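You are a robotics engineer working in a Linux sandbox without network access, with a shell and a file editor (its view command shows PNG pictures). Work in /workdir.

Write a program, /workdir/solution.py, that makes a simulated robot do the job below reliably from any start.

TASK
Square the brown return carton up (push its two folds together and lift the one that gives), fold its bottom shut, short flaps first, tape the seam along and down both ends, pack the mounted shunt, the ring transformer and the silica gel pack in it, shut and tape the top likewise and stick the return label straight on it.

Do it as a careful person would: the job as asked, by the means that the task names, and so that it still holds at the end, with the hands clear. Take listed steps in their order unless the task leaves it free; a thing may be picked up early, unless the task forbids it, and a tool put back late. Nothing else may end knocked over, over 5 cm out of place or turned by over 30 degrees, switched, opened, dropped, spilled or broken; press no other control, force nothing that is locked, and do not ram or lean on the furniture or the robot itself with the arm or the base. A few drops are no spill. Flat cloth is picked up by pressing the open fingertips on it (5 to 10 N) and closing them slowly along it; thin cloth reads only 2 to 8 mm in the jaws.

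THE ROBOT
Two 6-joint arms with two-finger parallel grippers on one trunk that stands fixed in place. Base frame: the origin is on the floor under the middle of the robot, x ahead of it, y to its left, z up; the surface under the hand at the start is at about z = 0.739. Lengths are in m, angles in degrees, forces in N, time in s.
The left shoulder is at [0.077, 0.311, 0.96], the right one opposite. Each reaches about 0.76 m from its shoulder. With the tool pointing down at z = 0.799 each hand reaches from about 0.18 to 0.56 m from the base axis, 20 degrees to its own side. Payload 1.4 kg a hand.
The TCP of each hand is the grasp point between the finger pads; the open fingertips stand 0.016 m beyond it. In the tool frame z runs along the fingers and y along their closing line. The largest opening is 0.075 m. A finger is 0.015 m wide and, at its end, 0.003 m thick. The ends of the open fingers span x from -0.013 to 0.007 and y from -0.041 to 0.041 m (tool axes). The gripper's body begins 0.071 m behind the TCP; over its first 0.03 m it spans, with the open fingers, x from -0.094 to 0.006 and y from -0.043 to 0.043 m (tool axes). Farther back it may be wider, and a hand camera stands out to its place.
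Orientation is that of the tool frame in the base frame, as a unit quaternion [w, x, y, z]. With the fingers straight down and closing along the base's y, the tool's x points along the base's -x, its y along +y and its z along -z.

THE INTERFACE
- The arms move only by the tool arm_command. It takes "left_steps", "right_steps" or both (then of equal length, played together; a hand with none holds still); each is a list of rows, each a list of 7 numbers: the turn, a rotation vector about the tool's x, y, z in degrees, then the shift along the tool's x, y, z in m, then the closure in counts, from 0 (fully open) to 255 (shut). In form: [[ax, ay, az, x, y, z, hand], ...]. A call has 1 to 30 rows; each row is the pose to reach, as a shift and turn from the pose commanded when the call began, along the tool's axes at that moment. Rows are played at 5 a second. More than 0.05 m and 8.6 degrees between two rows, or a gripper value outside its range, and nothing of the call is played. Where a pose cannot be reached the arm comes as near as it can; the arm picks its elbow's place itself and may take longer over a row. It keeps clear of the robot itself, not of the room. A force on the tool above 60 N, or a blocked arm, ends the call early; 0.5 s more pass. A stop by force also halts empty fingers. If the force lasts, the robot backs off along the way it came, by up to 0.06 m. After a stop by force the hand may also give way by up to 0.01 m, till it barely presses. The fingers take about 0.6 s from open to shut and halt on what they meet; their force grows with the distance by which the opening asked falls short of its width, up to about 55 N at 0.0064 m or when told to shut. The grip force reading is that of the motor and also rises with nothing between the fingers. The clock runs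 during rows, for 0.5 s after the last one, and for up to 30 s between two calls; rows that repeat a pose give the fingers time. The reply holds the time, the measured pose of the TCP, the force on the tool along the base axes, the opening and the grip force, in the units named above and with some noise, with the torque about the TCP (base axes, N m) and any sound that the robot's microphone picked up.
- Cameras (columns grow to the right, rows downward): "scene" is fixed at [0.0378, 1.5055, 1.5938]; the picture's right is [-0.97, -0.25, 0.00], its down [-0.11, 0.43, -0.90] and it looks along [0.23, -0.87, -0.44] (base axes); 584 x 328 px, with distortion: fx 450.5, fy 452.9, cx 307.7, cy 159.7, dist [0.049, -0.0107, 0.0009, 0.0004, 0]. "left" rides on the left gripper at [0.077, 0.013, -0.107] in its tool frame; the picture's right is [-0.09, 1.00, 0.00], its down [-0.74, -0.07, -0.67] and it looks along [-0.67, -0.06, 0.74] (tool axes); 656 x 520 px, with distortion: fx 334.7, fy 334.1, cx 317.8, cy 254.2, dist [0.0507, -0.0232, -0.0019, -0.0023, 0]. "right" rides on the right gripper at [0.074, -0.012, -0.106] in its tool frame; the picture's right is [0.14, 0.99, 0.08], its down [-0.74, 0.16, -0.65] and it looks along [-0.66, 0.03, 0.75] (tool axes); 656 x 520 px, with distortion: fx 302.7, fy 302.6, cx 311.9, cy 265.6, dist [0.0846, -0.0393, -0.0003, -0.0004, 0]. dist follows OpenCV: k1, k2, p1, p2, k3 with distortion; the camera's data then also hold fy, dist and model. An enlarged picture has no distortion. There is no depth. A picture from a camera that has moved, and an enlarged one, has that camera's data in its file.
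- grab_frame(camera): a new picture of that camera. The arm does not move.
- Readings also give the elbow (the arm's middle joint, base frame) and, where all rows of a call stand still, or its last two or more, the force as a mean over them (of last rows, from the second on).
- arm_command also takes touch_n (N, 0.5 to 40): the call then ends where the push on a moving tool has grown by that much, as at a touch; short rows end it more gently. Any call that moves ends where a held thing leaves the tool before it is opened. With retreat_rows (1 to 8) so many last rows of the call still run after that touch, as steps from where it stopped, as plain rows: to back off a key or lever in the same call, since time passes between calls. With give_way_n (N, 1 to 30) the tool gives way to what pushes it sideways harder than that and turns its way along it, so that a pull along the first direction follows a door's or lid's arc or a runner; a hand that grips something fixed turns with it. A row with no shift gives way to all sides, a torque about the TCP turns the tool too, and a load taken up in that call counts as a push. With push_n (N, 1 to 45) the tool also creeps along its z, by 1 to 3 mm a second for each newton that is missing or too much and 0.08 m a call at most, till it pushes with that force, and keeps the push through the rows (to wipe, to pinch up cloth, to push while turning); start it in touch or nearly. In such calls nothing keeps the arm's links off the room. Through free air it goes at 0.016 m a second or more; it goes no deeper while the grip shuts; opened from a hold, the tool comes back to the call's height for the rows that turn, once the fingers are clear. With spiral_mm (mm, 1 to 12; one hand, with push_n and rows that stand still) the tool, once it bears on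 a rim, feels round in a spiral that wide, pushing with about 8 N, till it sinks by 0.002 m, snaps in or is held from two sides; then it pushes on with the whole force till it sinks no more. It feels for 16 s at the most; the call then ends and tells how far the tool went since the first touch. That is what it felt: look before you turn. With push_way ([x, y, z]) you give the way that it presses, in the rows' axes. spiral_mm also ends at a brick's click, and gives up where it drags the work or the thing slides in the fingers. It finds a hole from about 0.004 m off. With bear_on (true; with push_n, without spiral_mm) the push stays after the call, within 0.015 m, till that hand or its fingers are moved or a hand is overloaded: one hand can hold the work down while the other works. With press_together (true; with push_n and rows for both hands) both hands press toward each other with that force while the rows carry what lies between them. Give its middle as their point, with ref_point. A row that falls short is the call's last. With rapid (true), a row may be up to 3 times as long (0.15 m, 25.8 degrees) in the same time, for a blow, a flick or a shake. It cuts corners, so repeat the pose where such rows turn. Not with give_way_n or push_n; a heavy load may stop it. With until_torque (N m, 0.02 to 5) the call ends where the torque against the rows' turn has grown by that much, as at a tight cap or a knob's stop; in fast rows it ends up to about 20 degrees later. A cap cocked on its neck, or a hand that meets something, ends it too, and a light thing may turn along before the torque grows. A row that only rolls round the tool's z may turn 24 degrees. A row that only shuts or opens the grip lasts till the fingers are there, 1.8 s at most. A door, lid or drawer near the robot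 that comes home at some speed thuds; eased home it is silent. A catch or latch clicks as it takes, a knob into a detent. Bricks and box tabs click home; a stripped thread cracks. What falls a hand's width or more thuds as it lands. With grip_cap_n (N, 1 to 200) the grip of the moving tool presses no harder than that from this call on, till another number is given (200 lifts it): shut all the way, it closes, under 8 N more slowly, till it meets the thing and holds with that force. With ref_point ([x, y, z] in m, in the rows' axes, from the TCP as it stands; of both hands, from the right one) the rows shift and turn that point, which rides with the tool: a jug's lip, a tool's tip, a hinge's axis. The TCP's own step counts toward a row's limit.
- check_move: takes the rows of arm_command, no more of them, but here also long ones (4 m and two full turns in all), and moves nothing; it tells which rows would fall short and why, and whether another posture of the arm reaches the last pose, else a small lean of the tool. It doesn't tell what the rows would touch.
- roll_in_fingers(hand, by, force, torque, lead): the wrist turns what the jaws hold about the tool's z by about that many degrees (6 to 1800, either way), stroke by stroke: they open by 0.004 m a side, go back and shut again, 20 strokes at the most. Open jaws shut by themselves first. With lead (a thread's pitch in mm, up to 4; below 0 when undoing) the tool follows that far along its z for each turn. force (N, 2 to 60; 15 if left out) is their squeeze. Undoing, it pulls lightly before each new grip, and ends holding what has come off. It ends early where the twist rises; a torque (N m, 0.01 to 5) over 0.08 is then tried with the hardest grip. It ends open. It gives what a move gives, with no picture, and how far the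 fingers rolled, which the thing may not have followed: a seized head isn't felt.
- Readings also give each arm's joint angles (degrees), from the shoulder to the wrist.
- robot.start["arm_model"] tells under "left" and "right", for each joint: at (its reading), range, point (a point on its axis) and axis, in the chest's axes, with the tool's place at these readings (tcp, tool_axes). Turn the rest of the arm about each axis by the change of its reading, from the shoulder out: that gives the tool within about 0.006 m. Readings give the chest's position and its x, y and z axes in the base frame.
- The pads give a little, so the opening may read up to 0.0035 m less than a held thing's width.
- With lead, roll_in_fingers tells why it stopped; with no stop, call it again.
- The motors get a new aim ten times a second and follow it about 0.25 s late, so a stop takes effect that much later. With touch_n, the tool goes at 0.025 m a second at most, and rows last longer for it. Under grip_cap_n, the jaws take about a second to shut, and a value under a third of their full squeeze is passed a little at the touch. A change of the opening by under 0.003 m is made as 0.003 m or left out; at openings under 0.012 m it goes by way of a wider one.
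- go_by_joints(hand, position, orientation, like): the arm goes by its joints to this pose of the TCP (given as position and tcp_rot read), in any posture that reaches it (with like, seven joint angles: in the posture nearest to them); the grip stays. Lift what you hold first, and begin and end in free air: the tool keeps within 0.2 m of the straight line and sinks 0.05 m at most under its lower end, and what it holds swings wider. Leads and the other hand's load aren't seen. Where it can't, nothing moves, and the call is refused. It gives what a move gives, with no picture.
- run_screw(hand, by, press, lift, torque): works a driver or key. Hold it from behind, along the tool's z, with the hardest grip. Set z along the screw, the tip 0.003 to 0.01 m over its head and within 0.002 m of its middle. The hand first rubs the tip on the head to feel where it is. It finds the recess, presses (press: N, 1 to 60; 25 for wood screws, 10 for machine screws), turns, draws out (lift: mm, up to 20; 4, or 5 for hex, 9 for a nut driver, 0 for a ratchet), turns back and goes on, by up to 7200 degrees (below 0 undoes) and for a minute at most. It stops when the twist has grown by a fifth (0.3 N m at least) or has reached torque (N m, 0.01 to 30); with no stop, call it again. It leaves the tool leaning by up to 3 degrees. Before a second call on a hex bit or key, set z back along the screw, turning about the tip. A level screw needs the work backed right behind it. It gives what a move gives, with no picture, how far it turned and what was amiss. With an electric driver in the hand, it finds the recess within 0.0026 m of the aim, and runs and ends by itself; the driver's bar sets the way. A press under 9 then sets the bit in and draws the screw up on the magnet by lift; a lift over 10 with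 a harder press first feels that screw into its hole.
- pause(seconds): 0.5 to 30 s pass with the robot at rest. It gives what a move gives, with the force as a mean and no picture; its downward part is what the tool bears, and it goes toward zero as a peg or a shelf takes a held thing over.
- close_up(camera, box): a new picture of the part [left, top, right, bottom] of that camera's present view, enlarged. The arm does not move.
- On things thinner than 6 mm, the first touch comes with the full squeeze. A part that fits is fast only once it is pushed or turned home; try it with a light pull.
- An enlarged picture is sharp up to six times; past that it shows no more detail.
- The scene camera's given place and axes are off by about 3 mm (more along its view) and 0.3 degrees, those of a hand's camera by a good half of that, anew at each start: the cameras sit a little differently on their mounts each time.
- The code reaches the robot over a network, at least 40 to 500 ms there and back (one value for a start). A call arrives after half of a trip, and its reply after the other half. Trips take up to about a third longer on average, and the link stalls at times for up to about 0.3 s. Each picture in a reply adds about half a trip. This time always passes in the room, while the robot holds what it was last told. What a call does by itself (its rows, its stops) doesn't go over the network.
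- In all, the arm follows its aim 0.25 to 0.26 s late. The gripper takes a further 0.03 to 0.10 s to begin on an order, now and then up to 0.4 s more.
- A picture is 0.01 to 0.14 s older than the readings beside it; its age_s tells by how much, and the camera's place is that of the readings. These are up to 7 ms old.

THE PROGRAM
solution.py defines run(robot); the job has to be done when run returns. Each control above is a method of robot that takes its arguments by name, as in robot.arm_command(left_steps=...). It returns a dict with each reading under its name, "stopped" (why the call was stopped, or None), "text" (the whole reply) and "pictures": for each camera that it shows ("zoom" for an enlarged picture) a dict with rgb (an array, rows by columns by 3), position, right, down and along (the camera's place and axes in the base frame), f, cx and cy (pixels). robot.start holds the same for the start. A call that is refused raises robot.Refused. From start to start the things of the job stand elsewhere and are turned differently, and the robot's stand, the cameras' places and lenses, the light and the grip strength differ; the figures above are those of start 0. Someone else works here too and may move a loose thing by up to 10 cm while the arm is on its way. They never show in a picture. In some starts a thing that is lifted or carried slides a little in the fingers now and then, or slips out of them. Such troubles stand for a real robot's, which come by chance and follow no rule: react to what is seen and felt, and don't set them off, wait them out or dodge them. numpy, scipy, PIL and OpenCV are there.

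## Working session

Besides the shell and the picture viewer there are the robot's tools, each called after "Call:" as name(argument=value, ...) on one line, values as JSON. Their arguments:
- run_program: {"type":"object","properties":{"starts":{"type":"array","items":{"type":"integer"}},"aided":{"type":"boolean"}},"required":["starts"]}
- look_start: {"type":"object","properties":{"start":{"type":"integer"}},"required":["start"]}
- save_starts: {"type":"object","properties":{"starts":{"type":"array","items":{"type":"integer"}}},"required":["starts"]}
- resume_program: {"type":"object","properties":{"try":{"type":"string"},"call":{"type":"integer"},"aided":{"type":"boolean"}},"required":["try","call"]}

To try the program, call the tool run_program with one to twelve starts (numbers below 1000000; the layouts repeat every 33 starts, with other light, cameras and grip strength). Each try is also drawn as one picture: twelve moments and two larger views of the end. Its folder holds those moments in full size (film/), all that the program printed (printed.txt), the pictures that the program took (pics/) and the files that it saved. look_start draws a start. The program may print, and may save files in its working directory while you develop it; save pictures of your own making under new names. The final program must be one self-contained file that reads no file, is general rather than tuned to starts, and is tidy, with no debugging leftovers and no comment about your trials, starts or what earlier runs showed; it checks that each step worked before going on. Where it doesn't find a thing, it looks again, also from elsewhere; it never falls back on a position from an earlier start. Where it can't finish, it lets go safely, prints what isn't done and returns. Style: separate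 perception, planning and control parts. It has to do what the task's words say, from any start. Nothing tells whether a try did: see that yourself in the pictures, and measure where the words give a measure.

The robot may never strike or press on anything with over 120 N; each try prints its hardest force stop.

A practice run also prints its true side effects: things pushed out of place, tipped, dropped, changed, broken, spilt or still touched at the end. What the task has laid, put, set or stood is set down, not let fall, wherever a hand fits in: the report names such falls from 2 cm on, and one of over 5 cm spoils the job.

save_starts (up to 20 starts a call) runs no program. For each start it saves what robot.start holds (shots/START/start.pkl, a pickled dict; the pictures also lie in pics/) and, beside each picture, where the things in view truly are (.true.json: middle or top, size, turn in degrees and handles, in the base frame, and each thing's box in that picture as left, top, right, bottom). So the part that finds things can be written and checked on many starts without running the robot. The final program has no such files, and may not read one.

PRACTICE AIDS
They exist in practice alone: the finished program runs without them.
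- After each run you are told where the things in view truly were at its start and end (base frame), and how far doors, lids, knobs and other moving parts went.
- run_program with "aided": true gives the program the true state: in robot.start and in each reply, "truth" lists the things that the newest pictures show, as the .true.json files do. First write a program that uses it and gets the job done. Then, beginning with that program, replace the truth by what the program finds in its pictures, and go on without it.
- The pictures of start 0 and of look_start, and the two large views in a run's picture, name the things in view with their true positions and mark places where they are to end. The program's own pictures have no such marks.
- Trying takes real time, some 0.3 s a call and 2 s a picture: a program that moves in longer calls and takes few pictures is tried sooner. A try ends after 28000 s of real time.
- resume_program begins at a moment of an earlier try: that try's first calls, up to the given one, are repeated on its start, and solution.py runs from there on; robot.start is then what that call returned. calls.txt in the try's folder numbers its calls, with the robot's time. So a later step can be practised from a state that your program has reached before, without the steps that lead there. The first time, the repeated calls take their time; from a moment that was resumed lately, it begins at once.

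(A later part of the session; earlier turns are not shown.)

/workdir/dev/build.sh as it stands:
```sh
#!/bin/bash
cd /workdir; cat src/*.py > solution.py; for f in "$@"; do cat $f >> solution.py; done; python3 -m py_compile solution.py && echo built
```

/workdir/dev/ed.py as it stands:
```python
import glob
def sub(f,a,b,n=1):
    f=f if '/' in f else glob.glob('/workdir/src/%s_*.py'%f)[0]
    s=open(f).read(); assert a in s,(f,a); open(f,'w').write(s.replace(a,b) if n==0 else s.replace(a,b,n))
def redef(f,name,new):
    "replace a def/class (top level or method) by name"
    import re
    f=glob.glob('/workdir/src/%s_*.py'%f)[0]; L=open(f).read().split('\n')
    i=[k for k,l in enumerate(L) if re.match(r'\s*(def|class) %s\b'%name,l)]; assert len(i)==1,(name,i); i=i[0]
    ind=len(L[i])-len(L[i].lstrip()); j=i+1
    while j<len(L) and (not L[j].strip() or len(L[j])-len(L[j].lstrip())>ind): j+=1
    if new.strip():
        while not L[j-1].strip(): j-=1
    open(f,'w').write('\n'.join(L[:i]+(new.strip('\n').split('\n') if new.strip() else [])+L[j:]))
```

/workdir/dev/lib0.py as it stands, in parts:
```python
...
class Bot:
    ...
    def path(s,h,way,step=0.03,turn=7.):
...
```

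```bash
cd /workdir && sed -n 714,735p runs/101_start333/calls.txt | tr '\n' ';'; python3 dev/fp.py 333 3 0.65 719 730 733 735 737 739; grep -n "def travel" -B8 -A22 src/h_workcell.py; sed -n 134,147p src/f_plans.py; sed -n 328,346p src/j_carton.py
```

```text
714 1683.5 s grab_frame;715 1686.5 s arm_command;716 1686.8 s grab_frame;717 1690.3 s arm_command;718 1693.9 s arm_command;719 1694.2 s grab_frame;720 1697.2 s arm_command;721 1699.0 s arm_command;722 1701.4 s arm_command;723 1704.3 s arm_command;724 1706.1 s pause;725 1707.3 s arm_command;726 1709.0 s arm_command;727 1710.8 s arm_command;728 1711.8 s go_by_joints;729 1714.0 s arm_command;730 1714.3 s grab_frame;731 1715.6 s go_by_joints;732 1720.5 s arm_command;733 1720.8 s grab_frame;734 1726.6 s arm_command;735 1726.9 s grab_frame;43-
44-    def above(self, hand, pose):
45-        """A pose straight above this one, the higher the nearer things stand."""
46-        poses = Pose.row([pose + height * Z for height in (0.07, 0.1, 0.13)])
47-        q = self.bot[hand].model.joints(poses)
48-        margins, gaps = joint_margin(q), np.minimum(self.space(hand, alone=True).clearance(q), 0.04)
49-        return poses[np.where(margins >= min(margins[0], 3), gaps - [0, 0.003, 0.006], -np.inf).argmax()]
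50-
51:    def travel(self, hand, pose):
52-        goal = self.bot[hand].model.joints([pose])[0]
53-        if joint_margin(goal) < -6:
54-            raise Failure('a pose is out of the %s arm\'s reach' % hand)
55-        self.take_posture(hand, goal)
56-
57-    def take_posture(self, hand, goal):
58-        """Go to these joint angles by a free way. The other arm makes room if it is idle."""
59-        arm, other = self.bot[hand], self.bot[OTHER[hand]]
60-        arm.idle = False
61-        line = arm_balls(arm.model, np.linspace(arm.q, goal, 12)[2:], arm.tool_balls())
62-        if other.idle and ball_gaps(line, other.balls()).min() < 0.06:
63-            self.rest(other.hand)
64-        self.bot.follow(hand, self.space(hand).find_way(arm.q, goal, 0.04 if arm.weight else 0.025))
65-
66-    def rest(self, *hands):
67-        for hand in hands:
68-            if norm(self.bot[hand].aim - REST) > 2:
69-                self.take_posture(hand, REST)
70-            self.bot[hand].idle = True
71-
72-    def outlooks(self, hand, target, distances, lowest, tilts):
73-        """Joint angles at which this hand's camera has a free view of a point, its lines of sight and their tilts."""
def plan_return(cell, thing, grips):
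    """How well each grip can lay a thing back about where it was found, and the place for each."""
    x, y, turn = grid((0, -.02, .02), (0, -.02, .02), (0, -18, 18))
    places = Pose(thing.home.p + vectors(x, y, 0), rot(Z, turn) @ thing.home.R)
    scores = np.array([grip_scores(cell, Thing(thing.name, place), grips)
                       - 100 * in_zone(Thing(thing.name, place), cell.room(thing.name, 'table')) for place in places])
    cost = np.hypot(x, y) / 0.02 + np.abs(turn) / 18
    scores = np.where((grips.askew == 0) & (scores > -50), scores - cost[:, None], -np.inf)
    if not np.isfinite(scores.max()):
        raise Failure('the place of the %s cannot be reached' % thing.name)
    k = np.arange(len(grips.cost)) % grips.square
    return scores.max(0)[k], places[scores.argmax(0)[k]]


        self.bot.sounds = ''

    def up_the_wall(self):
        """Where the roller meets the wall also shows how far the carton slid as its flaps were pressed down."""
        self.cell.travel('right', self.seam * gun_at(-.165, -.05, 0) * self.gun.grip)
        self.check_grip(0.018)
        self.roll(-.143, -TAPE_DOWN, 0)
        self.bot.sounds, self.force = '', 5.0
        self.roll(-.125, -TAPE_DOWN, 0, X, 1)
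        slid = Pose(np.clip(self.roller()[0] + 0.122, -0.025, 0.015) * self.seam.R[:, 0])
        self.seam, self.cell.carton = slid * self.seam, self.cell.carton.moved(slid)
        self.press(-.125, -TAPE_DOWN, 0, X)
        self.roll(-.125, -.014, 0, X)
        if 'rip' not in self.bot.sounds:
            raise Failure('no tape comes off the roll')
        self.round_edge((-.126, -.014, 0), (-.132, .018, 0), (-.1, .016, 0))
        self.press(-.1, .011, 0, -Z)
        self.roll(-.04, .011, 0, -Z, 1)
```

View /workdir/dev/m.png

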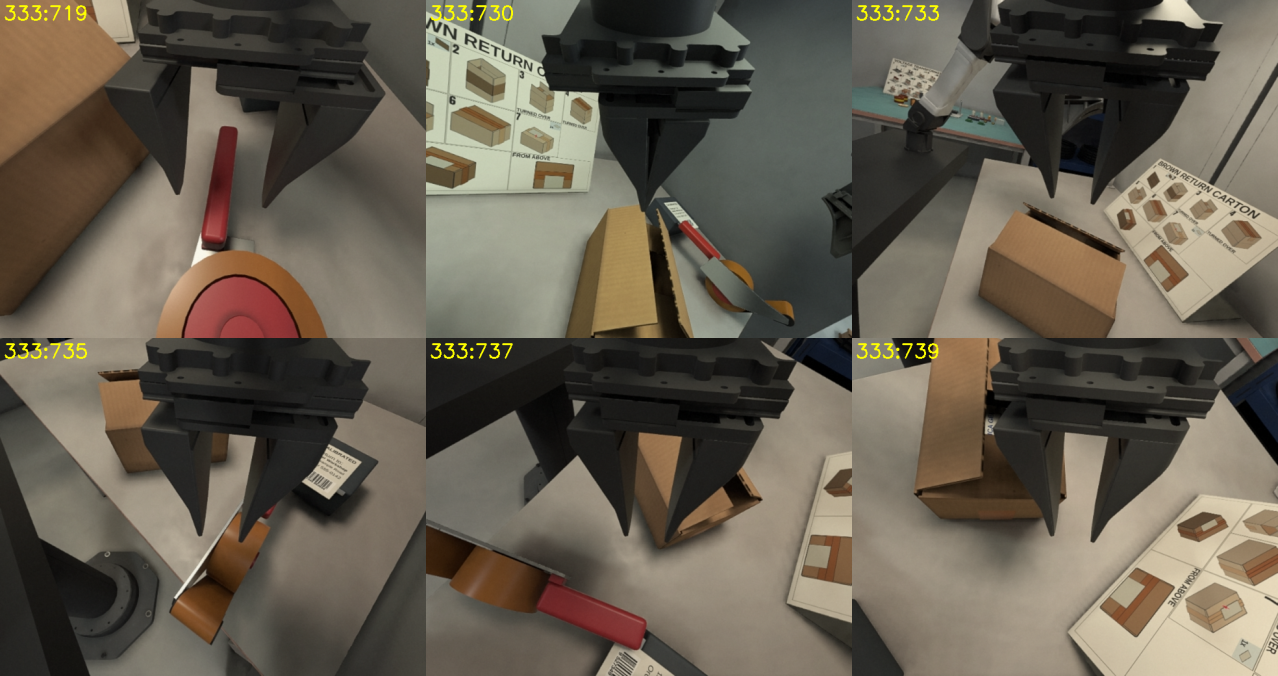

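```bash
cd /workdir && python3 dev/unused.py | head -3; cat dev/all.sh; timeout 500 dev/all.sh 0 3 9 10 17 20 2>&1 | tail -14; sed -n 199,223p src/j_carton.py
```

```text
unused ['run']
3247 lines; >120: 0 >130: 0 max 120
[]
#!/bin/bash
# dry run on the given layouts (default all), two at a time; prints only troubles
cd /workdir; dev/b.sh; export OMP_NUM_THREADS=1 OPENBLAS_NUM_THREADS=1
echo ${@:-$(seq 0 32)} | xargs -n1 -P2 sh -c 'python3 dev/dry.py $0 2>&1 | grep -v "^real" | sed "s/Trouble while trying to //; s/robot t //" | uniq | tr "\n" " " | cut -c1-330' | sed 's/^-- //' | sort -n > /tmp/all.txt
grep -E '^[0-9]+ DONE' /tmp/all.txt | sed 's/ DONE /:/' | tr -d '\n'; echo; grep -vE '^[0-9]+ DONE' /tmp/all.txt
0:1554 3:1517 9:1623 10:1503 17:1481 20:1590 
def fold_short_flaps(cell, end):
    """One hand holds the near long flap while the other folds; first the flap whose push squares the walls.

    Walls that can still give are locked beforehand, by a crease in that flap."""
    for least in (83,) * 5 + (77, 70):
        set_up(cell, end, ACROSS)
        carton = cell.carton
        first = (carton.side(-X, (0, 2)) + (1 if carton.opening < 90 else 3)) % 4
        sides = [side for side in (first, 4 - first) if carton.upper_flaps()[side] < least]
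        if not sides:
            return
        if carton.can_shear() and carton.upper_flaps()[1::2].max() < 18:
            lead_by_flaps(cell, *plan_creasing(cell, first), -2.0)
            continue
        hand, push, way = plan_short_flap(cell, sides[0])
        pinch(cell, OTHER[hand], way, 0.04)
        cell.bot[OTHER[hand]].carry(point=way[1].local(push.hinge + 0.04 * Z))
        bend(cell, hand, push, 5.0)
        cell.bot[OTHER[hand]].carry()
        cell.bot.grip(OTHER[hand], closure(0.035))
        cell.bot.go(OTHER[hand], way[0])
        cell.expect(Carton(carton.pose, 88, carton.folded(sides[:1], 88).flaps))
    raise Failure('the short flaps do not stay folded')
```

```bash
cd /workdir && python3 - <<'EOF'
import sys; sys.path.insert(0,'dev')
from ed import *
sub('j','''by a crease in that flap."""''','''by a crease in that flap.
    A flap that springs back above level would block the long ones, so it is pushed again."""''')
EOF
dev/build.sh && cp solution.py bak/final103.py && cp -r src bak/src103
```

```text
built
```

Call:
run_program(starts=[339,340,342,343,344,345,346,347,348,349,350,351])

```text
start 339: the program ran to its end; ended at 2338 s after 1056 calls; force stops 0; side effects: none; picture: runs/103_start339/film.png
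truly, at the start (base frame, m): brown return carton middle [0.489, 0.125, 0.747], turned -80.0 degrees; mounted shunt middle [0.491, 0.417, 0.76], turned -88.0 degrees; brown return carton inside top [0.441, 0.117, 0.824], turned -80.0 degrees; ring transformer middle [0.707, 0.185, 0.764], turned -98.0 degrees; silica gel pack middle [0.705, 0.329, 0.761], turned 49.0 degrees; return label middle [0.583, -0.429, 0.821], turned -127.0 degrees; brown return carton back bottom flap middle [0.423, -0.038, 0.757], turned to 0.0 degrees (shut 90.0, open 0.0); brown return carton left bottom flap middle [0.395, 0.145, 0.754], turned to 0.0 degrees (shut 90.0, open 0.0); brown return carton right bottom flap middle [0.433, -0.072, 0.75], turned to -0.0 degrees (shut 90.0, open 0.0); brown return carton front bottom flap middle [0.397, 0.109, 0.747], turned to 0.0 degrees (shut 90.0, open 0.0); brown return carton left wall middle [0.483, 0.16, 0.754], turned to 2.0 degrees (shut 90.0, open 0.0); brown return carton back wall middle [0.515, -0.022, 0.757], turned to 178.0 degrees (shut 90.0, open 0.0); brown return carton left top flap middle [0.572, 0.175, 0.754], turned to 0.0 degrees (shut 90.0, open 0.0); brown return carton front top flap middle [0.582, 0.142, 0.747], turned to 0.0 degrees (shut 90.0, open 0.0); brown return carton back top flap middle [0.608, -0.006, 0.757], turned to 0.0 degrees (shut 90.0, open 0.0); red tape gun middle [0.594, -0.266, 0.775], turned -14.0 degrees
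truly, at the end (base frame, m): brown return carton middle [0.425, -0.106, 0.803], turned 152.0 degrees; return label middle [0.441, -0.06, 0.861], turned -118.0 degrees; brown return carton front top flap middle [0.443, -0.072, 0.859], turned to 90.3 degrees (shut 90.0, open 0.0); label feeder middle [0.603, -0.445, 0.783], turned -127.0 degrees; brown return carton left top flap middle [0.523, -0.072, 0.853], turned to 93.1 degrees (shut 90.0, open 0.0); brown return carton right top flap middle [0.394, -0.001, 0.851], turned to 95.6 degrees (shut 90.0, open 0.0); brown return carton right wall middle [0.359, 0.016, 0.803], turned to 87.4 degrees (shut 90.0, open 0.0); red tape gun middle [0.594, -0.27, 0.775], turned -16.0 degrees
truly, parts that move: brown return carton back bottom flap turns from 90 (shut) to 0 (open) degrees: 0 at the start, -7.3 to 90.4 on the way, 90 at the end; brown return carton left bottom flap turns from 90 (shut) to 0 (open) degrees: 0 at the start, 0 to 164.1 on the way, 89.7 at the end; brown return carton right bottom flap turns from 90 (shut) to 0 (open) degrees: -0 at the start, -0.7 to 155.6 on the way, 89.7 at the end; brown return carton front bottom flap turns from 90 (shut) to 0 (open) degrees: 0 at the start, -2.8 to 90.5 on the way, 90 at the end; brown return carton left wall turns from 90 (shut) to 0 (open) degrees: 2 at the start, 2 to 135 on the way, 87.4 at the end; brown return carton back wall turns from 90 (shut) to 0 (open) degrees: 178 at the start, 45 to 178 on the way, 92.6 at the end; brown return carton left top flap turns from 90 (shut) to 0 (open) degrees: 0 at the start, -3.3 to 153.7 on the way, 93.1 at the end; brown return carton front top flap turns from 90 (shut) to 0 (open) degrees: 0 at the start, -7.8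 to 90.4 on the way, 90.3 at the end
The carton is packed, taped and labelled.

start 340: the program ran to its end; ended at 2072 s after 963 calls; force stops 0; side effects: none; picture: runs/103_start340/film.png
truly, at the start (base frame, m): brown return carton middle [0.438, 0.078, 0.741], turned -86.0 degrees; mounted shunt middle [0.48, 0.294, 0.755], turned 171.0 degrees; brown return carton inside top [0.389, 0.074, 0.818], turned -86.0 degrees; ring transformer middle [0.608, 0.338, 0.758], turned -124.0 degrees; silica gel pack middle [0.622, 0.187, 0.753], turned -145.0 degrees; return label middle [0.577, -0.429, 0.814], turned -86.0 degrees; brown return carton back bottom flap middle [0.354, -0.078, 0.75], turned to 0.0 degrees (shut 90.0, open 0.0); brown return carton back wall middle [0.448, -0.072, 0.75], turned to 178.0 degrees (shut 90.0, open 0.0); brown return carton left bottom flap middle [0.346, 0.107, 0.747], turned to 0.0 degrees (shut 90.0, open 0.0); brown return carton front bottom flap middle [0.344, 0.071, 0.741], turned to 0.0 degrees (shut 90.0, open 0.0); brown return carton left wall middle [0.436, 0.113, 0.747], turned to 2.0 degrees (shut 90.0, open 0.0); red tape gun middle [0.46, -0.297, 0.768], turned 27.0 degrees; brown return carton back top flap middle [0.542, -0.066, 0.75], turned to 0.0 degrees (shut 90.0, open 0.0); brown return carton left top flap middle [0.526, 0.119, 0.747], turned to 0.0 degrees (shut 90.0, open 0.0); brown return carton front top flap middle [0.532, 0.084, 0.741], turned to 0.0 degrees (shut 90.0, open 0.0)
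truly, at the end (base frame, m): brown return carton middle [0.5, 0.031, 0.796], turned -28.0 degrees; return label middle [0.454, -0.058, 0.854], turned -119.0 degrees; red tape gun middle [0.462, -0.299, 0.768], turned 27.0 degrees; brown return carton back wall middle [0.434, -0.108, 0.797], turned to 92.5 degrees (shut 90.0, open 0.0); brown return carton back top flap middle [0.452, -0.074, 0.852], turned to 90.3 degrees (shut 90.0, open 0.0); label feeder middle [0.603, -0.427, 0.777], turned -86.0 degrees; brown return carton left top flap middle [0.403, -0.003, 0.848], turned to 91.1 degrees (shut 90.0, open 0.0); brown return carton right top flap middle [0.531, -0.075, 0.847], turned to 91.9 degrees (shut 90.0, open 0.0); brown return carton left wall middle [0.368, 0.014, 0.796], turned to 87.5 degrees (shut 90.0, open 0.0)
truly, parts that move: brown return carton back bottom flap turns from 90 (shut) to 0 (open) degrees: 0 at the start, -10.3 to 90.4 on the way, 90 at the end; brown return carton back wall turns from 90 (shut) to 0 (open) degrees: 178 at the start, 45 to 178 on the way, 92.5 at the end; brown return carton left bottom flap turns from 90 (shut) to 0 (open) degrees: 0 at the start, 0 to 161.5 on the way, 89.7 at the end; brown return carton front bottom flap turns from 90 (shut) to 0 (open) degrees: 0 at the start, -2.6 to 90.5 on the way, 90 at the end; brown return carton left wall turns from 90 (shut) to 0 (open) degrees: 2 at the start, 2 to 135 on the way, 87.5 at the end; brown return carton back top flap turns from 90 (shut) to 0 (open) degrees: 0 at the start, -7.7 to 90.4 on the way, 90.3 at the end; brown return carton left top flap turns from 90 (shut) to 0 (open) degrees: 0 at the start, -4.6 to 154.4 on the way, 91.1 at the end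; brown return carton front top flap turns from 90 (shut) to 0 (open) degrees: 0 at the start, -6.6 to 90.4 on the way, 90.3 at the end
The carton is packed, taped and labelled.

start 342: the program ran to its end; ended at 2147 s after 1058 calls; force stops 0; side effects: none; picture: runs/103_start342/film.png
truly, at the start (base frame, m): brown return carton middle [0.393, 0.116, 0.734], turned -61.0 degrees; mounted shunt middle [0.478, 0.354, 0.748], turned -162.0 degrees; brown return carton inside top [0.35, 0.092, 0.811], turned -61.0 degrees; ring transformer middle [0.358, 0.329, 0.75], turned 162.0 degrees; silica gel pack middle [0.628, 0.289, 0.745], turned -5.0 degrees; return label middle [0.641, -0.436, 0.808], turned -119.0 degrees; brown return carton back bottom flap middle [0.384, -0.061, 0.743], turned to 0.0 degrees (shut 90.0, open 0.0); brown return carton front bottom flap middle [0.311, 0.07, 0.734], turned to 0.0 degrees (shut 90.0, open 0.0); brown return carton left bottom flap middle [0.298, 0.103, 0.741], turned to 0.0 degrees (shut 90.0, open 0.0); brown return carton back wall middle [0.466, -0.016, 0.743], turned to 178.0 degrees (shut 90.0, open 0.0); brown return carton left wall middle [0.376, 0.146, 0.741], turned to 2.0 degrees (shut 90.0, open 0.0); brown return carton left top flap middle [0.455, 0.19, 0.741], turned to 0.0 degrees (shut 90.0, open 0.0); brown return carton front top flap middle [0.475, 0.161, 0.734], turned to 0.0 degrees (shut 90.0, open 0.0); red tape gun middle [0.518, -0.244, 0.761], turned 76.0 degrees; brown return carton back top flap middle [0.548, 0.03, 0.743], turned to 0.0 degrees (shut 90.0, open 0.0)
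truly, at the end (base frame, m): brown return carton middle [0.49, 0.123, 0.79], turned -26.0 degrees; return label middle [0.445, 0.025, 0.847], turned -117.0 degrees; brown return carton left top flap middle [0.394, 0.086, 0.837], turned to 96.9 degrees (shut 90.0, open 0.0); brown return carton left wall middle [0.359, 0.101, 0.79], turned to 87.4 degrees (shut 90.0, open 0.0); red tape gun middle [0.519, -0.243, 0.761], turned 77.0 degrees; brown return carton front top flap middle [0.474, 0.089, 0.845], turned to 90.4 degrees (shut 90.0, open 0.0); brown return carton back top flap middle [0.446, 0.016, 0.845], turned to 90.3 degrees (shut 90.0, open 0.0)
truly, parts that move: brown return carton back bottom flap turns from 90 (shut) to 0 (open) degrees: 0 at the start, -4.4 to 90.4 on the way, 90 at the end; brown return carton front bottom flap turns from 90 (shut) to 0 (open) degrees: 0 at the start, -2.9 to 90.4 on the way, 90 at the end; brown return carton left bottom flap turns from 90 (shut) to 0 (open) degrees: 0 at the start, 0 to 152 on the way, 89.7 at the end; brown return carton back wall turns from 90 (shut) to 0 (open) degrees: 178 at the start, 45 to 178 on the way, 92.6 at the end; brown return carton left wall turns from 90 (shut) to 0 (open) degrees: 2 at the start, 2 to 135 on the way, 87.4 at the end; brown return carton left top flap turns from 90 (shut) to 0 (open) degrees: 0 at the start, -4.7 to 163.4 on the way, 96.9 at the end; brown return carton front top flap turns from 90 (shut) to 0 (open) degrees: 0 at the start, -6.1 to 90.5 on the way, 90.4 at the end; brown return carton back top flap turns from 90 (shut) to 0 (open) degrees: 0 at the start, -7.2 to 90.4 on the way, 90.3 at the end
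Trouble while trying to pack the ring transformer: a move was stopped: stopped in row 9 (left hand): the held thing left the tool; the commanded pose is now the measured one.
The carton is packed, taped and labelled.

start 343: the program ran to its end; ended at 2458 s after 1132 calls; force stops 0; side effects: none; picture: runs/103_start343/film.png
truly, at the start (base frame, m): brown return carton middle [0.464, 0.077, 0.734], turned -119.0 degrees; mounted shunt middle [0.445, 0.375, 0.748], turned -144.0 degrees; brown return carton inside top [0.421, 0.101, 0.811], turned -119.0 degrees; ring transformer middle [0.559, 0.281, 0.749], turned 73.0 degrees; silica gel pack middle [0.588, 0.392, 0.747], turned -168.0 degrees; return label middle [0.572, -0.459, 0.807], turned -91.0 degrees; brown return carton back bottom flap middle [0.309, -0.007, 0.743], turned to 0.0 degrees (shut 90.0, open 0.0); brown return carton right bottom flap middle [0.295, -0.04, 0.736], turned to -0.0 degrees (shut 90.0, open 0.0); brown return carton back wall middle [0.39, -0.054, 0.743], turned to 178.0 degrees (shut 90.0, open 0.0); brown return carton front bottom flap middle [0.382, 0.123, 0.734], turned to 0.0 degrees (shut 90.0, open 0.0); brown return carton back top flap middle [0.472, -0.1, 0.743], turned to 0.0 degrees (shut 90.0, open 0.0); brown return carton left bottom flap middle [0.403, 0.152, 0.74], turned to 0.0 degrees (shut 90.0, open 0.0); brown return carton left wall middle [0.481, 0.108, 0.74], turned to 2.0 degrees (shut 90.0, open 0.0); brown return carton front top flap middle [0.546, 0.031, 0.734], turned to 0.0 degrees (shut 90.0, open 0.0); brown return carton left top flap middle [0.559, 0.064, 0.74], turned to 0.0 degrees (shut 90.0, open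 0.0); red tape gun middle [0.485, -0.264, 0.761], turned 24.0 degrees
truly, at the end (base frame, m): brown return carton middle [0.44, -0.055, 0.79], turned 150.0 degrees; return label middle [0.457, -0.018, 0.847], turned 59.0 degrees; red tape gun middle [0.486, -0.264, 0.761], turned 23.0 degrees; brown return carton right top flap middle [0.412, 0.052, 0.836], turned to 97.3 degrees (shut 90.0, open 0.0); brown return carton right wall middle [0.379, 0.07, 0.79], turned to 87.5 degrees (shut 90.0, open 0.0); label feeder middle [0.598, -0.46, 0.77], turned -91.0 degrees; brown return carton back top flap middle [0.492, 0.048, 0.845], turned to 90.3 degrees (shut 90.0, open 0.0); brown return carton front top flap middle [0.459, -0.021, 0.845], turned to 90.3 degrees (shut 90.0, open 0.0); brown return carton back wall middle [0.511, 0.082, 0.789], turned to 92.5 degrees (shut 90.0, open 0.0)
truly, parts that move: brown return carton back bottom flap turns from 90 (shut) to 0 (open) degrees: 0 at the start, -6.3 to 90.4 on the way, 90 at the end; brown return carton right bottom flap turns from 90 (shut) to 0 (open) degrees: -0 at the start, -0.6 to 152.3 on the way, 89.7 at the end; brown return carton back wall turns from 90 (shut) to 0 (open) degrees: 178 at the start, 45 to 178 on the way, 92.5 at the end; brown return carton front bottom flap turns from 90 (shut) to 0 (open) degrees: 0 at the start, -2.8 to 90.5 on the way, 90 at the end; brown return carton back top flap turns from 90 (shut) to 0 (open) degrees: 0 at the start, -6.3 to 90.5 on the way, 90.3 at the end; brown return carton left bottom flap turns from 90 (shut) to 0 (open) degrees: 0 at the start, 0 to 161 on the way, 89.7 at the end; brown return carton left wall turns from 90 (shut) to 0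 (open) degrees: 2 at the start, 2 to 135 on the way, 87.5 at the end; brown return carton front top flap turns from 90 (shut) to 0 (open) degrees: 0 at the start, -7.4 to 90.5 on the way, 90.3 at the end
The carton is packed, taped and labelled.

start 344: the program ran to its end; ended at 2273 s after 963 calls; force stops 0; side effects: none; picture: runs/103_start344/film.png
truly, at the start (base frame, m): brown return carton middle [0.339, 0.001, 0.739], turned -9.0 degrees; mounted shunt middle [0.402, 0.23, 0.752], turned -136.0 degrees; brown return carton inside top [0.331, -0.049, 0.815], turned -9.0 degrees; ring transformer middle [0.533, 0.296, 0.756], turned -58.0 degrees; return label middle [0.658, -0.394, 0.812], turned -105.0 degrees; brown return carton left bottom flap middle [0.291, -0.083, 0.745], turned to 0.0 degrees (shut 90.0, open 0.0); brown return carton front bottom flap middle [0.325, -0.092, 0.739], turned to 0.0 degrees (shut 90.0, open 0.0); brown return carton left wall middle [0.304, 0.006, 0.745], turned to 2.0 degrees (shut 90.0, open 0.0); brown return carton left top flap middle [0.318, 0.095, 0.745], turned to 0.0 degrees (shut 90.0, open 0.0); brown return carton front top flap middle [0.353, 0.093, 0.739], turned to 0.0 degrees (shut 90.0, open 0.0); brown return carton back bottom flap middle [0.473, -0.115, 0.748], turned to 0.0 degrees (shut 90.0, open 0.0); brown return carton back wall middle [0.487, -0.022, 0.748], turned to 178.0 degrees (shut 90.0, open 0.0); brown return carton right bottom flap middle [0.508, -0.116, 0.741], turned to -0.0 degrees (shut 90.0, open 0.0); brown return carton back top flap middle [0.501, 0.071, 0.748], turned to 0.0 degrees (shut 90.0, open 0.0); red tape gun middle [0.417,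 -0.332, 0.766], turned 105.0 degrees; leaflet middle [0.743, 0.012, 0.869], turned -80.0 degrees
truly, at the end (base frame, m): brown return carton middle [0.413, -0.071, 0.794], turned 152.0 degrees; return label middle [0.43, -0.024, 0.852], turned -119.0 degrees; red tape gun middle [0.423, -0.33, 0.766], turned 106.0 degrees; brown return carton right top flap middle [0.381, 0.034, 0.845], turned to 90.9 degrees (shut 90.0, open 0.0); brown return carton right wall middle [0.347, 0.051, 0.794], turned to 87.4 degrees (shut 90.0, open 0.0); brown return carton front top flap middle [0.431, -0.037, 0.85], turned to 90.2 degrees (shut 90.0, open 0.0); brown return carton back top flap middle [0.461, 0.034, 0.85], turned to 90.3 degrees (shut 90.0, open 0.0); brown return carton back wall middle [0.479, 0.068, 0.794], turned to 92.6 degrees (shut 90.0, open 0.0)
truly, parts that move: brown return carton left bottom flap turns from 90 (shut) to 0 (open) degrees: 0 at the start, 0 to 155 on the way, 89.7 at the end; brown return carton front bottom flap turns from 90 (shut) to 0 (open) degrees: 0 at the start, -2.7 to 90.4 on the way, 90 at the end; brown return carton left wall turns from 90 (shut) to 0 (open) degrees: 2 at the start, 2 to 135 on the way, 87.4 at the end; brown return carton left top flap turns from 90 (shut) to 0 (open) degrees: 0 at the start, -4 to 146.5 on the way, 90 at the end; brown return carton front top flap turns from 90 (shut) to 0 (open) degrees: 0 at the start, -7.4 to 90.3 on the way, 90.2 at the end; brown return carton back bottom flap turns from 90 (shut) to 0 (open) degrees: 0 at the start, -4.3 to 90.4 on the way, 90 at the end; brown return carton back wall turns from 90 (shut) to 0 (open) degrees: 178 at the start, 45 to 178 on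 the way, 92.6 at the end; brown return carton right bottom flap turns from 90 (shut) to 0 (open) degrees: -0 at the start, -0.1 to 155.9 on the way, 89.7 at the end
The silica gel pack was set down in the carton, but is not seen clearly there.
Trouble while trying to tape the top: a move was stopped: stopped in row 7 (right hand): the held thing left the tool; the commanded pose is now the measured one.
The carton is packed, taped and labelled.

start 345: the program ran to its end; ended at 2391 s after 1095 calls; force stops 0; side effects: none; picture: runs/103_start345/film.png
truly, at the start (base frame, m): brown return carton middle [0.378, 0.081, 0.734], turned -114.0 degrees; mounted shunt middle [0.488, 0.464, 0.748], turned -1.0 degrees; brown return carton inside top [0.332, 0.102, 0.811], turned -114.0 degrees; ring transformer middle [0.411, 0.304, 0.751], turned 142.0 degrees; silica gel pack middle [0.543, 0.232, 0.747], turned -172.0 degrees; return label middle [0.467, -0.486, 0.808], turned -99.0 degrees; brown return carton back wall middle [0.316, -0.056, 0.743], turned to 178.0 degrees (shut 90.0, open 0.0); brown return carton back top flap middle [0.401, -0.094, 0.743], turned to 0.0 degrees (shut 90.0, open 0.0); brown return carton back bottom flap middle [0.23, -0.017, 0.743], turned to 0.0 degrees (shut 90.0, open 0.0); brown return carton left bottom flap middle [0.31, 0.15, 0.741], turned to 0.0 degrees (shut 90.0, open 0.0); brown return carton front top flap middle [0.463, 0.042, 0.734], turned to 0.0 degrees (shut 90.0, open 0.0); brown return carton left wall middle [0.392, 0.113, 0.741], turned to 2.0 degrees (shut 90.0, open 0.0); brown return carton front bottom flap middle [0.292, 0.12, 0.734], turned to 0.0 degrees (shut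 90.0, open 0.0); brown return carton left top flap middle [0.474, 0.076, 0.741], turned to 0.0 degrees (shut 90.0, open 0.0); red tape gun middle [0.388, -0.322, 0.761], turned -1.0 degrees; leaflet middle [0.706, -0.151, 0.865], turned -104.0 degrees
truly, at the end (base frame, m): brown return carton middle [0.474, 0.028, 0.79], turned -28.0 degrees; return label middle [0.422, -0.065, 0.847], turned -119.0 degrees; red tape gun middle [0.387, -0.32, 0.761], turned -1.0 degrees; label feeder middle [0.492, -0.49, 0.77], turned -99.0 degrees; brown return carton back wall middle [0.405, -0.109, 0.79], turned to 91.9 degrees (shut 90.0, open 0.0); brown return carton back top flap middle [0.423, -0.076, 0.845], turned to 90.2 degrees (shut 90.0, open 0.0); brown return carton right top flap middle [0.504, -0.076, 0.842], turned to 90.0 degrees (shut 90.0, open 0.0); brown return carton left top flap middle [0.375, -0.005, 0.837], turned to 96.7 degrees (shut 90.0, open 0.0); brown return carton left wall middle [0.341, 0.012, 0.79], turned to 88.1 degrees (shut 90.0, open 0.0)
truly, parts that move: brown return carton back wall turns from 90 (shut) to 0 (open) degrees: 178 at the start, 45 to 178 on the way, 91.9 at the end; brown return carton back top flap turns from 90 (shut) to 0 (open) degrees: 0 at the start, -7.2 to 90.4 on the way, 90.2 at the end; brown return carton back bottom flap turns from 90 (shut) to 0 (open) degrees: 0 at the start, -6.1 to 90.4 on the way, 90 at the end; brown return carton left bottom flap turns from 90 (shut) to 0 (open) degrees: 0 at the start, 0 to 162.1 on the way, 89.7 at the end; brown return carton front top flap turns from 90 (shut) to 0 (open) degrees: 0 at the start, -6.6 to 90.5 on the way, 90.3 at the end; brown return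 carton left wall turns from 90 (shut) to 0 (open) degrees: 2 at the start, 2 to 135 on the way, 88.1 at the end; brown return carton front bottom flap turns from 90 (shut) to 0 (open) degrees: 0 at the start, -2.8 to 90.5 on the way, 90 at the end; brown return carton left top flap turns from 90 (shut) to 0 (open) degrees: 0 at the start, -4.4 to 162.7 on the way, 96.7 at the end
The carton is packed, taped and labelled.

start 346: the program ran to its end; ended at 2367 s after 1080 calls; force stops 0; side effects: none; picture: runs/103_start346/film.png
truly, at the start (base frame, m): brown return carton middle [0.468, 0.018, 0.74], turned -86.0 degrees; mounted shunt middle [0.517, 0.413, 0.753], turned 4.0 degrees; brown return carton inside top [0.419, 0.014, 0.817], turned -86.0 degrees; ring transformer middle [0.391, 0.266, 0.755], turned 68.0 degrees; silica gel pack middle [0.556, 0.188, 0.752], turned 111.0 degrees; return label middle [0.429, -0.516, 0.814], turned -130.0 degrees; brown return carton back bottom flap middle [0.384, -0.138, 0.749], turned to 0.0 degrees (shut 90.0, open 0.0); brown return carton front bottom flap middle [0.375, 0.012, 0.74], turned to 0.0 degrees (shut 90.0, open 0.0); brown return carton back wall middle [0.478, -0.132, 0.749], turned to 178.0 degrees (shut 90.0, open 0.0); brown return carton left bottom flap middle [0.376, 0.047, 0.747], turned to 0.0 degrees (shut 90.0, open 0.0); red tape gun middle [0.396, -0.31, 0.768], turned -29.0 degrees; brown return carton left wall middle [0.466, 0.053, 0.747], turned to 2.0 degrees (shut 90.0, open 0.0); brown return carton back top flap middle [0.572, -0.126, 0.749], turned to 0.0 degrees (shut 90.0, open 0.0); brown return carton front top flap middle [0.562, 0.024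, 0.74], turned to 0.0 degrees (shut 90.0, open 0.0); brown return carton left top flap middle [0.556, 0.059, 0.747], turned to 0.0 degrees (shut 90.0, open 0.0)
truly, at the end (base frame, m): brown return carton middle [0.423, -0.109, 0.796], turned 151.0 degrees; return label middle [0.443, -0.063, 0.853], turned -120.0 degrees; red tape gun middle [0.396, -0.293, 0.768], turned -47.0 degrees; label feeder middle [0.449, -0.533, 0.776], turned -130.0 degrees; brown return carton front top flap middle [0.441, -0.075, 0.851], turned to 90.3 degrees (shut 90.0, open 0.0); brown return carton left top flap middle [0.521, -0.077, 0.846], turned to 93.3 degrees (shut 90.0, open 0.0); brown return carton right top flap middle [0.394, -0.003, 0.848], turned to 90.2 degrees (shut 90.0, open 0.0); brown return carton right wall middle [0.36, 0.014, 0.796], turned to 87.5 degrees (shut 90.0, open 0.0)
truly, parts that move: brown return carton back bottom flap turns from 90 (shut) to 0 (open) degrees: 0 at the start, -10 to 90.4 on the way, 90 at the end; brown return carton front bottom flap turns from 90 (shut) to 0 (open) degrees: 0 at the start, -2.7 to 90.3 on the way, 90 at the end; brown return carton back wall turns from 90 (shut) to 0 (open) degrees: 178 at the start, 45 to 178 on the way, 92.5 at the end; brown return carton left bottom flap turns from 90 (shut) to 0 (open) degrees: 0 at the start, 0 to 152 on the way, 89.7 at the end; brown return carton left wall turns from 90 (shut) to 0 (open) degrees: 2 at the start, 2 to 135 on the way, 87.5 at the end; brown return carton back top flap turns from 90 (shut) to 0 (open) degrees: 0 at the start, -6.2 to 90.4 on the way, 90.3 at the end; brown return carton front top flap turns from 90 (shut) to 0 (open) degrees: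 0 at the start, -7.4 to 90.4 on the way, 90.3 at the end; brown return carton left top flap turns from 90 (shut) to 0 (open) degrees: 0 at the start, -3.5 to 153.7 on the way, 93.3 at the end
Trouble while trying to pack the mounted shunt: a move was stopped: stopped in row 8 (left hand): the held thing left the tool; the commanded pose is now the measured one.
The ring transformer was set down in the carton, but is not seen clearly there.
The carton is packed, taped and labelled.

start 347: the program ran to its end; ended at 2036 s after 956 calls; force stops 0; side effects: none; picture: runs/103_start347/film.png
truly, at the start (base frame, m): brown return carton middle [0.493, 0.054, 0.749], turned -95.0 degrees; mounted shunt middle [0.606, 0.211, 0.763], turned 17.0 degrees; brown return carton inside top [0.443, 0.058, 0.826], turned -95.0 degrees; ring transformer middle [0.515, 0.306, 0.767], turned 81.0 degrees; silica gel pack middle [0.402, 0.252, 0.761], turned -6.0 degrees; return label middle [0.555, -0.468, 0.823], turned -95.0 degrees; brown return carton back bottom flap middle [0.387, -0.088, 0.758], turned to 0.0 degrees (shut 90.0, open 0.0); brown return carton back wall middle [0.481, -0.095, 0.758], turned to 178.0 degrees (shut 90.0, open 0.0); brown return carton left bottom flap middle [0.406, 0.096, 0.756], turned to 0.0 degrees (shut 90.0, open 0.0); brown return carton front bottom flap middle [0.399, 0.062, 0.749], turned to 0.0 degrees (shut 90.0, open 0.0); brown return carton left wall middle [0.496, 0.089, 0.756], turned to 2.0 degrees (shut 90.0, open 0.0); brown return carton back top flap middle [0.574, -0.103, 0.758], turned to 0.0 degrees (shut 90.0, open 0.0); red tape gun middle [0.476, -0.328, 0.777], turned 18.0 degrees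; brown return carton front top flap middle [0.586, 0.046, 0.749], turned to 0.0 degrees (shut 90.0, open 0.0); brown return carton left top flap middle [0.585, 0.082, 0.756], turned to 0.0 degrees (shut 90.0, open 0.0)
truly, at the end (base frame, m): brown return carton middle [0.403, -0.117, 0.805], turned 150.0 degrees; return label middle [0.424, -0.071, 0.862], turned -121.0 degrees; red tape gun middle [0.479, -0.327, 0.777], turned 19.0 degrees; brown return carton front top flap middle [0.422, -0.083, 0.86], turned to 90.3 degrees (shut 90.0, open 0.0); label feeder middle [0.581, -0.47, 0.785], turned -95.0 degrees; brown return carton left top flap middle [0.502, -0.086, 0.856], turned to 91.6 degrees (shut 90.0, open 0.0); brown return carton right top flap middle [0.375, -0.01, 0.853], turned to 95.4 degrees (shut 90.0, open 0.0); brown return carton right wall middle [0.341, 0.007, 0.805], turned to 87.5 degrees (shut 90.0, open 0.0); brown return carton front bottom flap middle [0.422, -0.083, 0.749], turned to 90.0 degrees (shut 90.0, open 0.0)
truly, parts that move: brown return carton back bottom flap turns from 90 (shut) to 0 (open) degrees: 0 at the start, -5.4 to 90.4 on the way, 90 at the end; brown return carton back wall turns from 90 (shut) to 0 (open) degrees: 178 at the start, 45 to 178 on the way, 92.5 at the end; brown return carton left bottom flap turns from 90 (shut) to 0 (open) degrees: 0 at the start, 0 to 159 on the way, 89.7 at the end; brown return carton front bottom flap turns from 90 (shut) to 0 (open) degrees: 0 at the start, -2.8 to 90.4 on the way, 90 at the end; brown return carton left wall turns from 90 (shut) to 0 (open) degrees: 2 at the start, 2 to 135 on the way, 87.5 at the end; brown return carton back top flap turns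 from 90 (shut) to 0 (open) degrees: 0 at the start, -7.7 to 90.5 on the way, 90.4 at the end; brown return carton front top flap turns from 90 (shut) to 0 (open) degrees: 0 at the start, -8.4 to 90.4 on the way, 90.3 at the end; brown return carton left top flap turns from 90 (shut) to 0 (open) degrees: 0 at the start, -4.6 to 151.5 on the way, 91.6 at the end
Trouble while trying to pack the mounted shunt: a pose is out of the left arm's reach.
The carton is packed, taped and labelled.

start 348: the program ran to its end; ended at 2022 s after 872 calls; force stops 0; side effects: none; picture: runs/103_start348/film.png
truly, at the start (base frame, m): brown return carton middle [0.471, 0.084, 0.734], turned -111.0 degrees; mounted shunt middle [0.456, 0.487, 0.747], turned 83.0 degrees; brown return carton inside top [0.424, 0.101, 0.811], turned -111.0 degrees; ring transformer middle [0.532, 0.319, 0.751], turned 161.0 degrees; silica gel pack middle [0.337, 0.325, 0.747], turned -4.0 degrees; brown return carton back bottom flap middle [0.33, -0.023, 0.743], turned to 0.0 degrees (shut 90.0, open 0.0); brown return carton right bottom flap middle [0.321, -0.057, 0.737], turned to -0.0 degrees (shut 90.0, open 0.0); brown return carton back wall middle [0.418, -0.056, 0.743], turned to 178.0 degrees (shut 90.0, open 0.0); brown return carton front bottom flap middle [0.383, 0.117, 0.734], turned to 0.0 degrees (shut 90.0, open 0.0); brown return carton left bottom flap middle [0.399, 0.148, 0.741], turned to 0.0 degrees (shut 90.0, open 0.0); brown return carton back top flap middle [0.506, -0.09, 0.743], turned to 0.0 degrees (shut 90.0, open 0.0); brown return carton left wall middle [0.483, 0.117, 0.741], turned to 2.0 degrees (shut 90.0, open 0.0); brown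 return carton front top flap middle [0.559, 0.051, 0.734], turned to 0.0 degrees (shut 90.0, open 0.0); brown return carton left top flap middle [0.567, 0.085, 0.741], turned to 0.0 degrees (shut 90.0, open 0.0); red tape gun middle [0.524, -0.286, 0.761], turned 13.0 degrees
truly, at the end (base frame, m): brown return carton middle [0.43, -0.099, 0.79], turned 150.0 degrees; return label middle [0.451, -0.056, 0.847], turned -121.0 degrees; label feeder middle [0.509, -0.444, 0.77], turned -100.0 degrees; red tape gun middle [0.524, -0.283, 0.761], turned -4.0 degrees; brown return carton front top flap middle [0.45, -0.066, 0.845], turned to 90.3 degrees (shut 90.0, open 0.0); brown return carton left top flap middle [0.529, -0.07, 0.84], turned to 92.9 degrees (shut 90.0, open 0.0); brown return carton right top flap middle [0.403, 0.007, 0.837], turned to 97.6 degrees (shut 90.0, open 0.0); brown return carton right wall middle [0.37, 0.025, 0.79], turned to 87.5 degrees (shut 90.0, open 0.0)
truly, parts that move: brown return carton back bottom flap turns from 90 (shut) to 0 (open) degrees: 0 at the start, -5.7 to 90.4 on the way, 90 at the end; brown return carton right bottom flap turns from 90 (shut) to 0 (open) degrees: -0 at the start, -0.3 to 153.9 on the way, 89.7 at the end; brown return carton back wall turns from 90 (shut) to 0 (open) degrees: 178 at the start, 45 to 178 on the way, 92.5 at the end; brown return carton front bottom flap turns from 90 (shut) to 0 (open) degrees: 0 at the start, -2.8 to 90.4 on the way, 90 at the end; brown return carton left bottom flap turns from 90 (shut) to 0 (open) degrees: 0 at the start, 0 to 154.1 on the way, 89.7 at the end; brown return carton back top flap turns from 90 (shut) to 0 (open) degrees: 0 at the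 start, -6.6 to 90.5 on the way, 90.5 at the end; brown return carton left wall turns from 90 (shut) to 0 (open) degrees: 2 at the start, 2 to 135 on the way, 87.5 at the end; brown return carton front top flap turns from 90 (shut) to 0 (open) degrees: 0 at the start, -7.2 to 90.4 on the way, 90.3 at the end
The carton is packed, taped and labelled.

start 349: the program ran to its end; ended at 2290 s after 956 calls; force stops 0; side effects: none; picture: runs/103_start349/film.png
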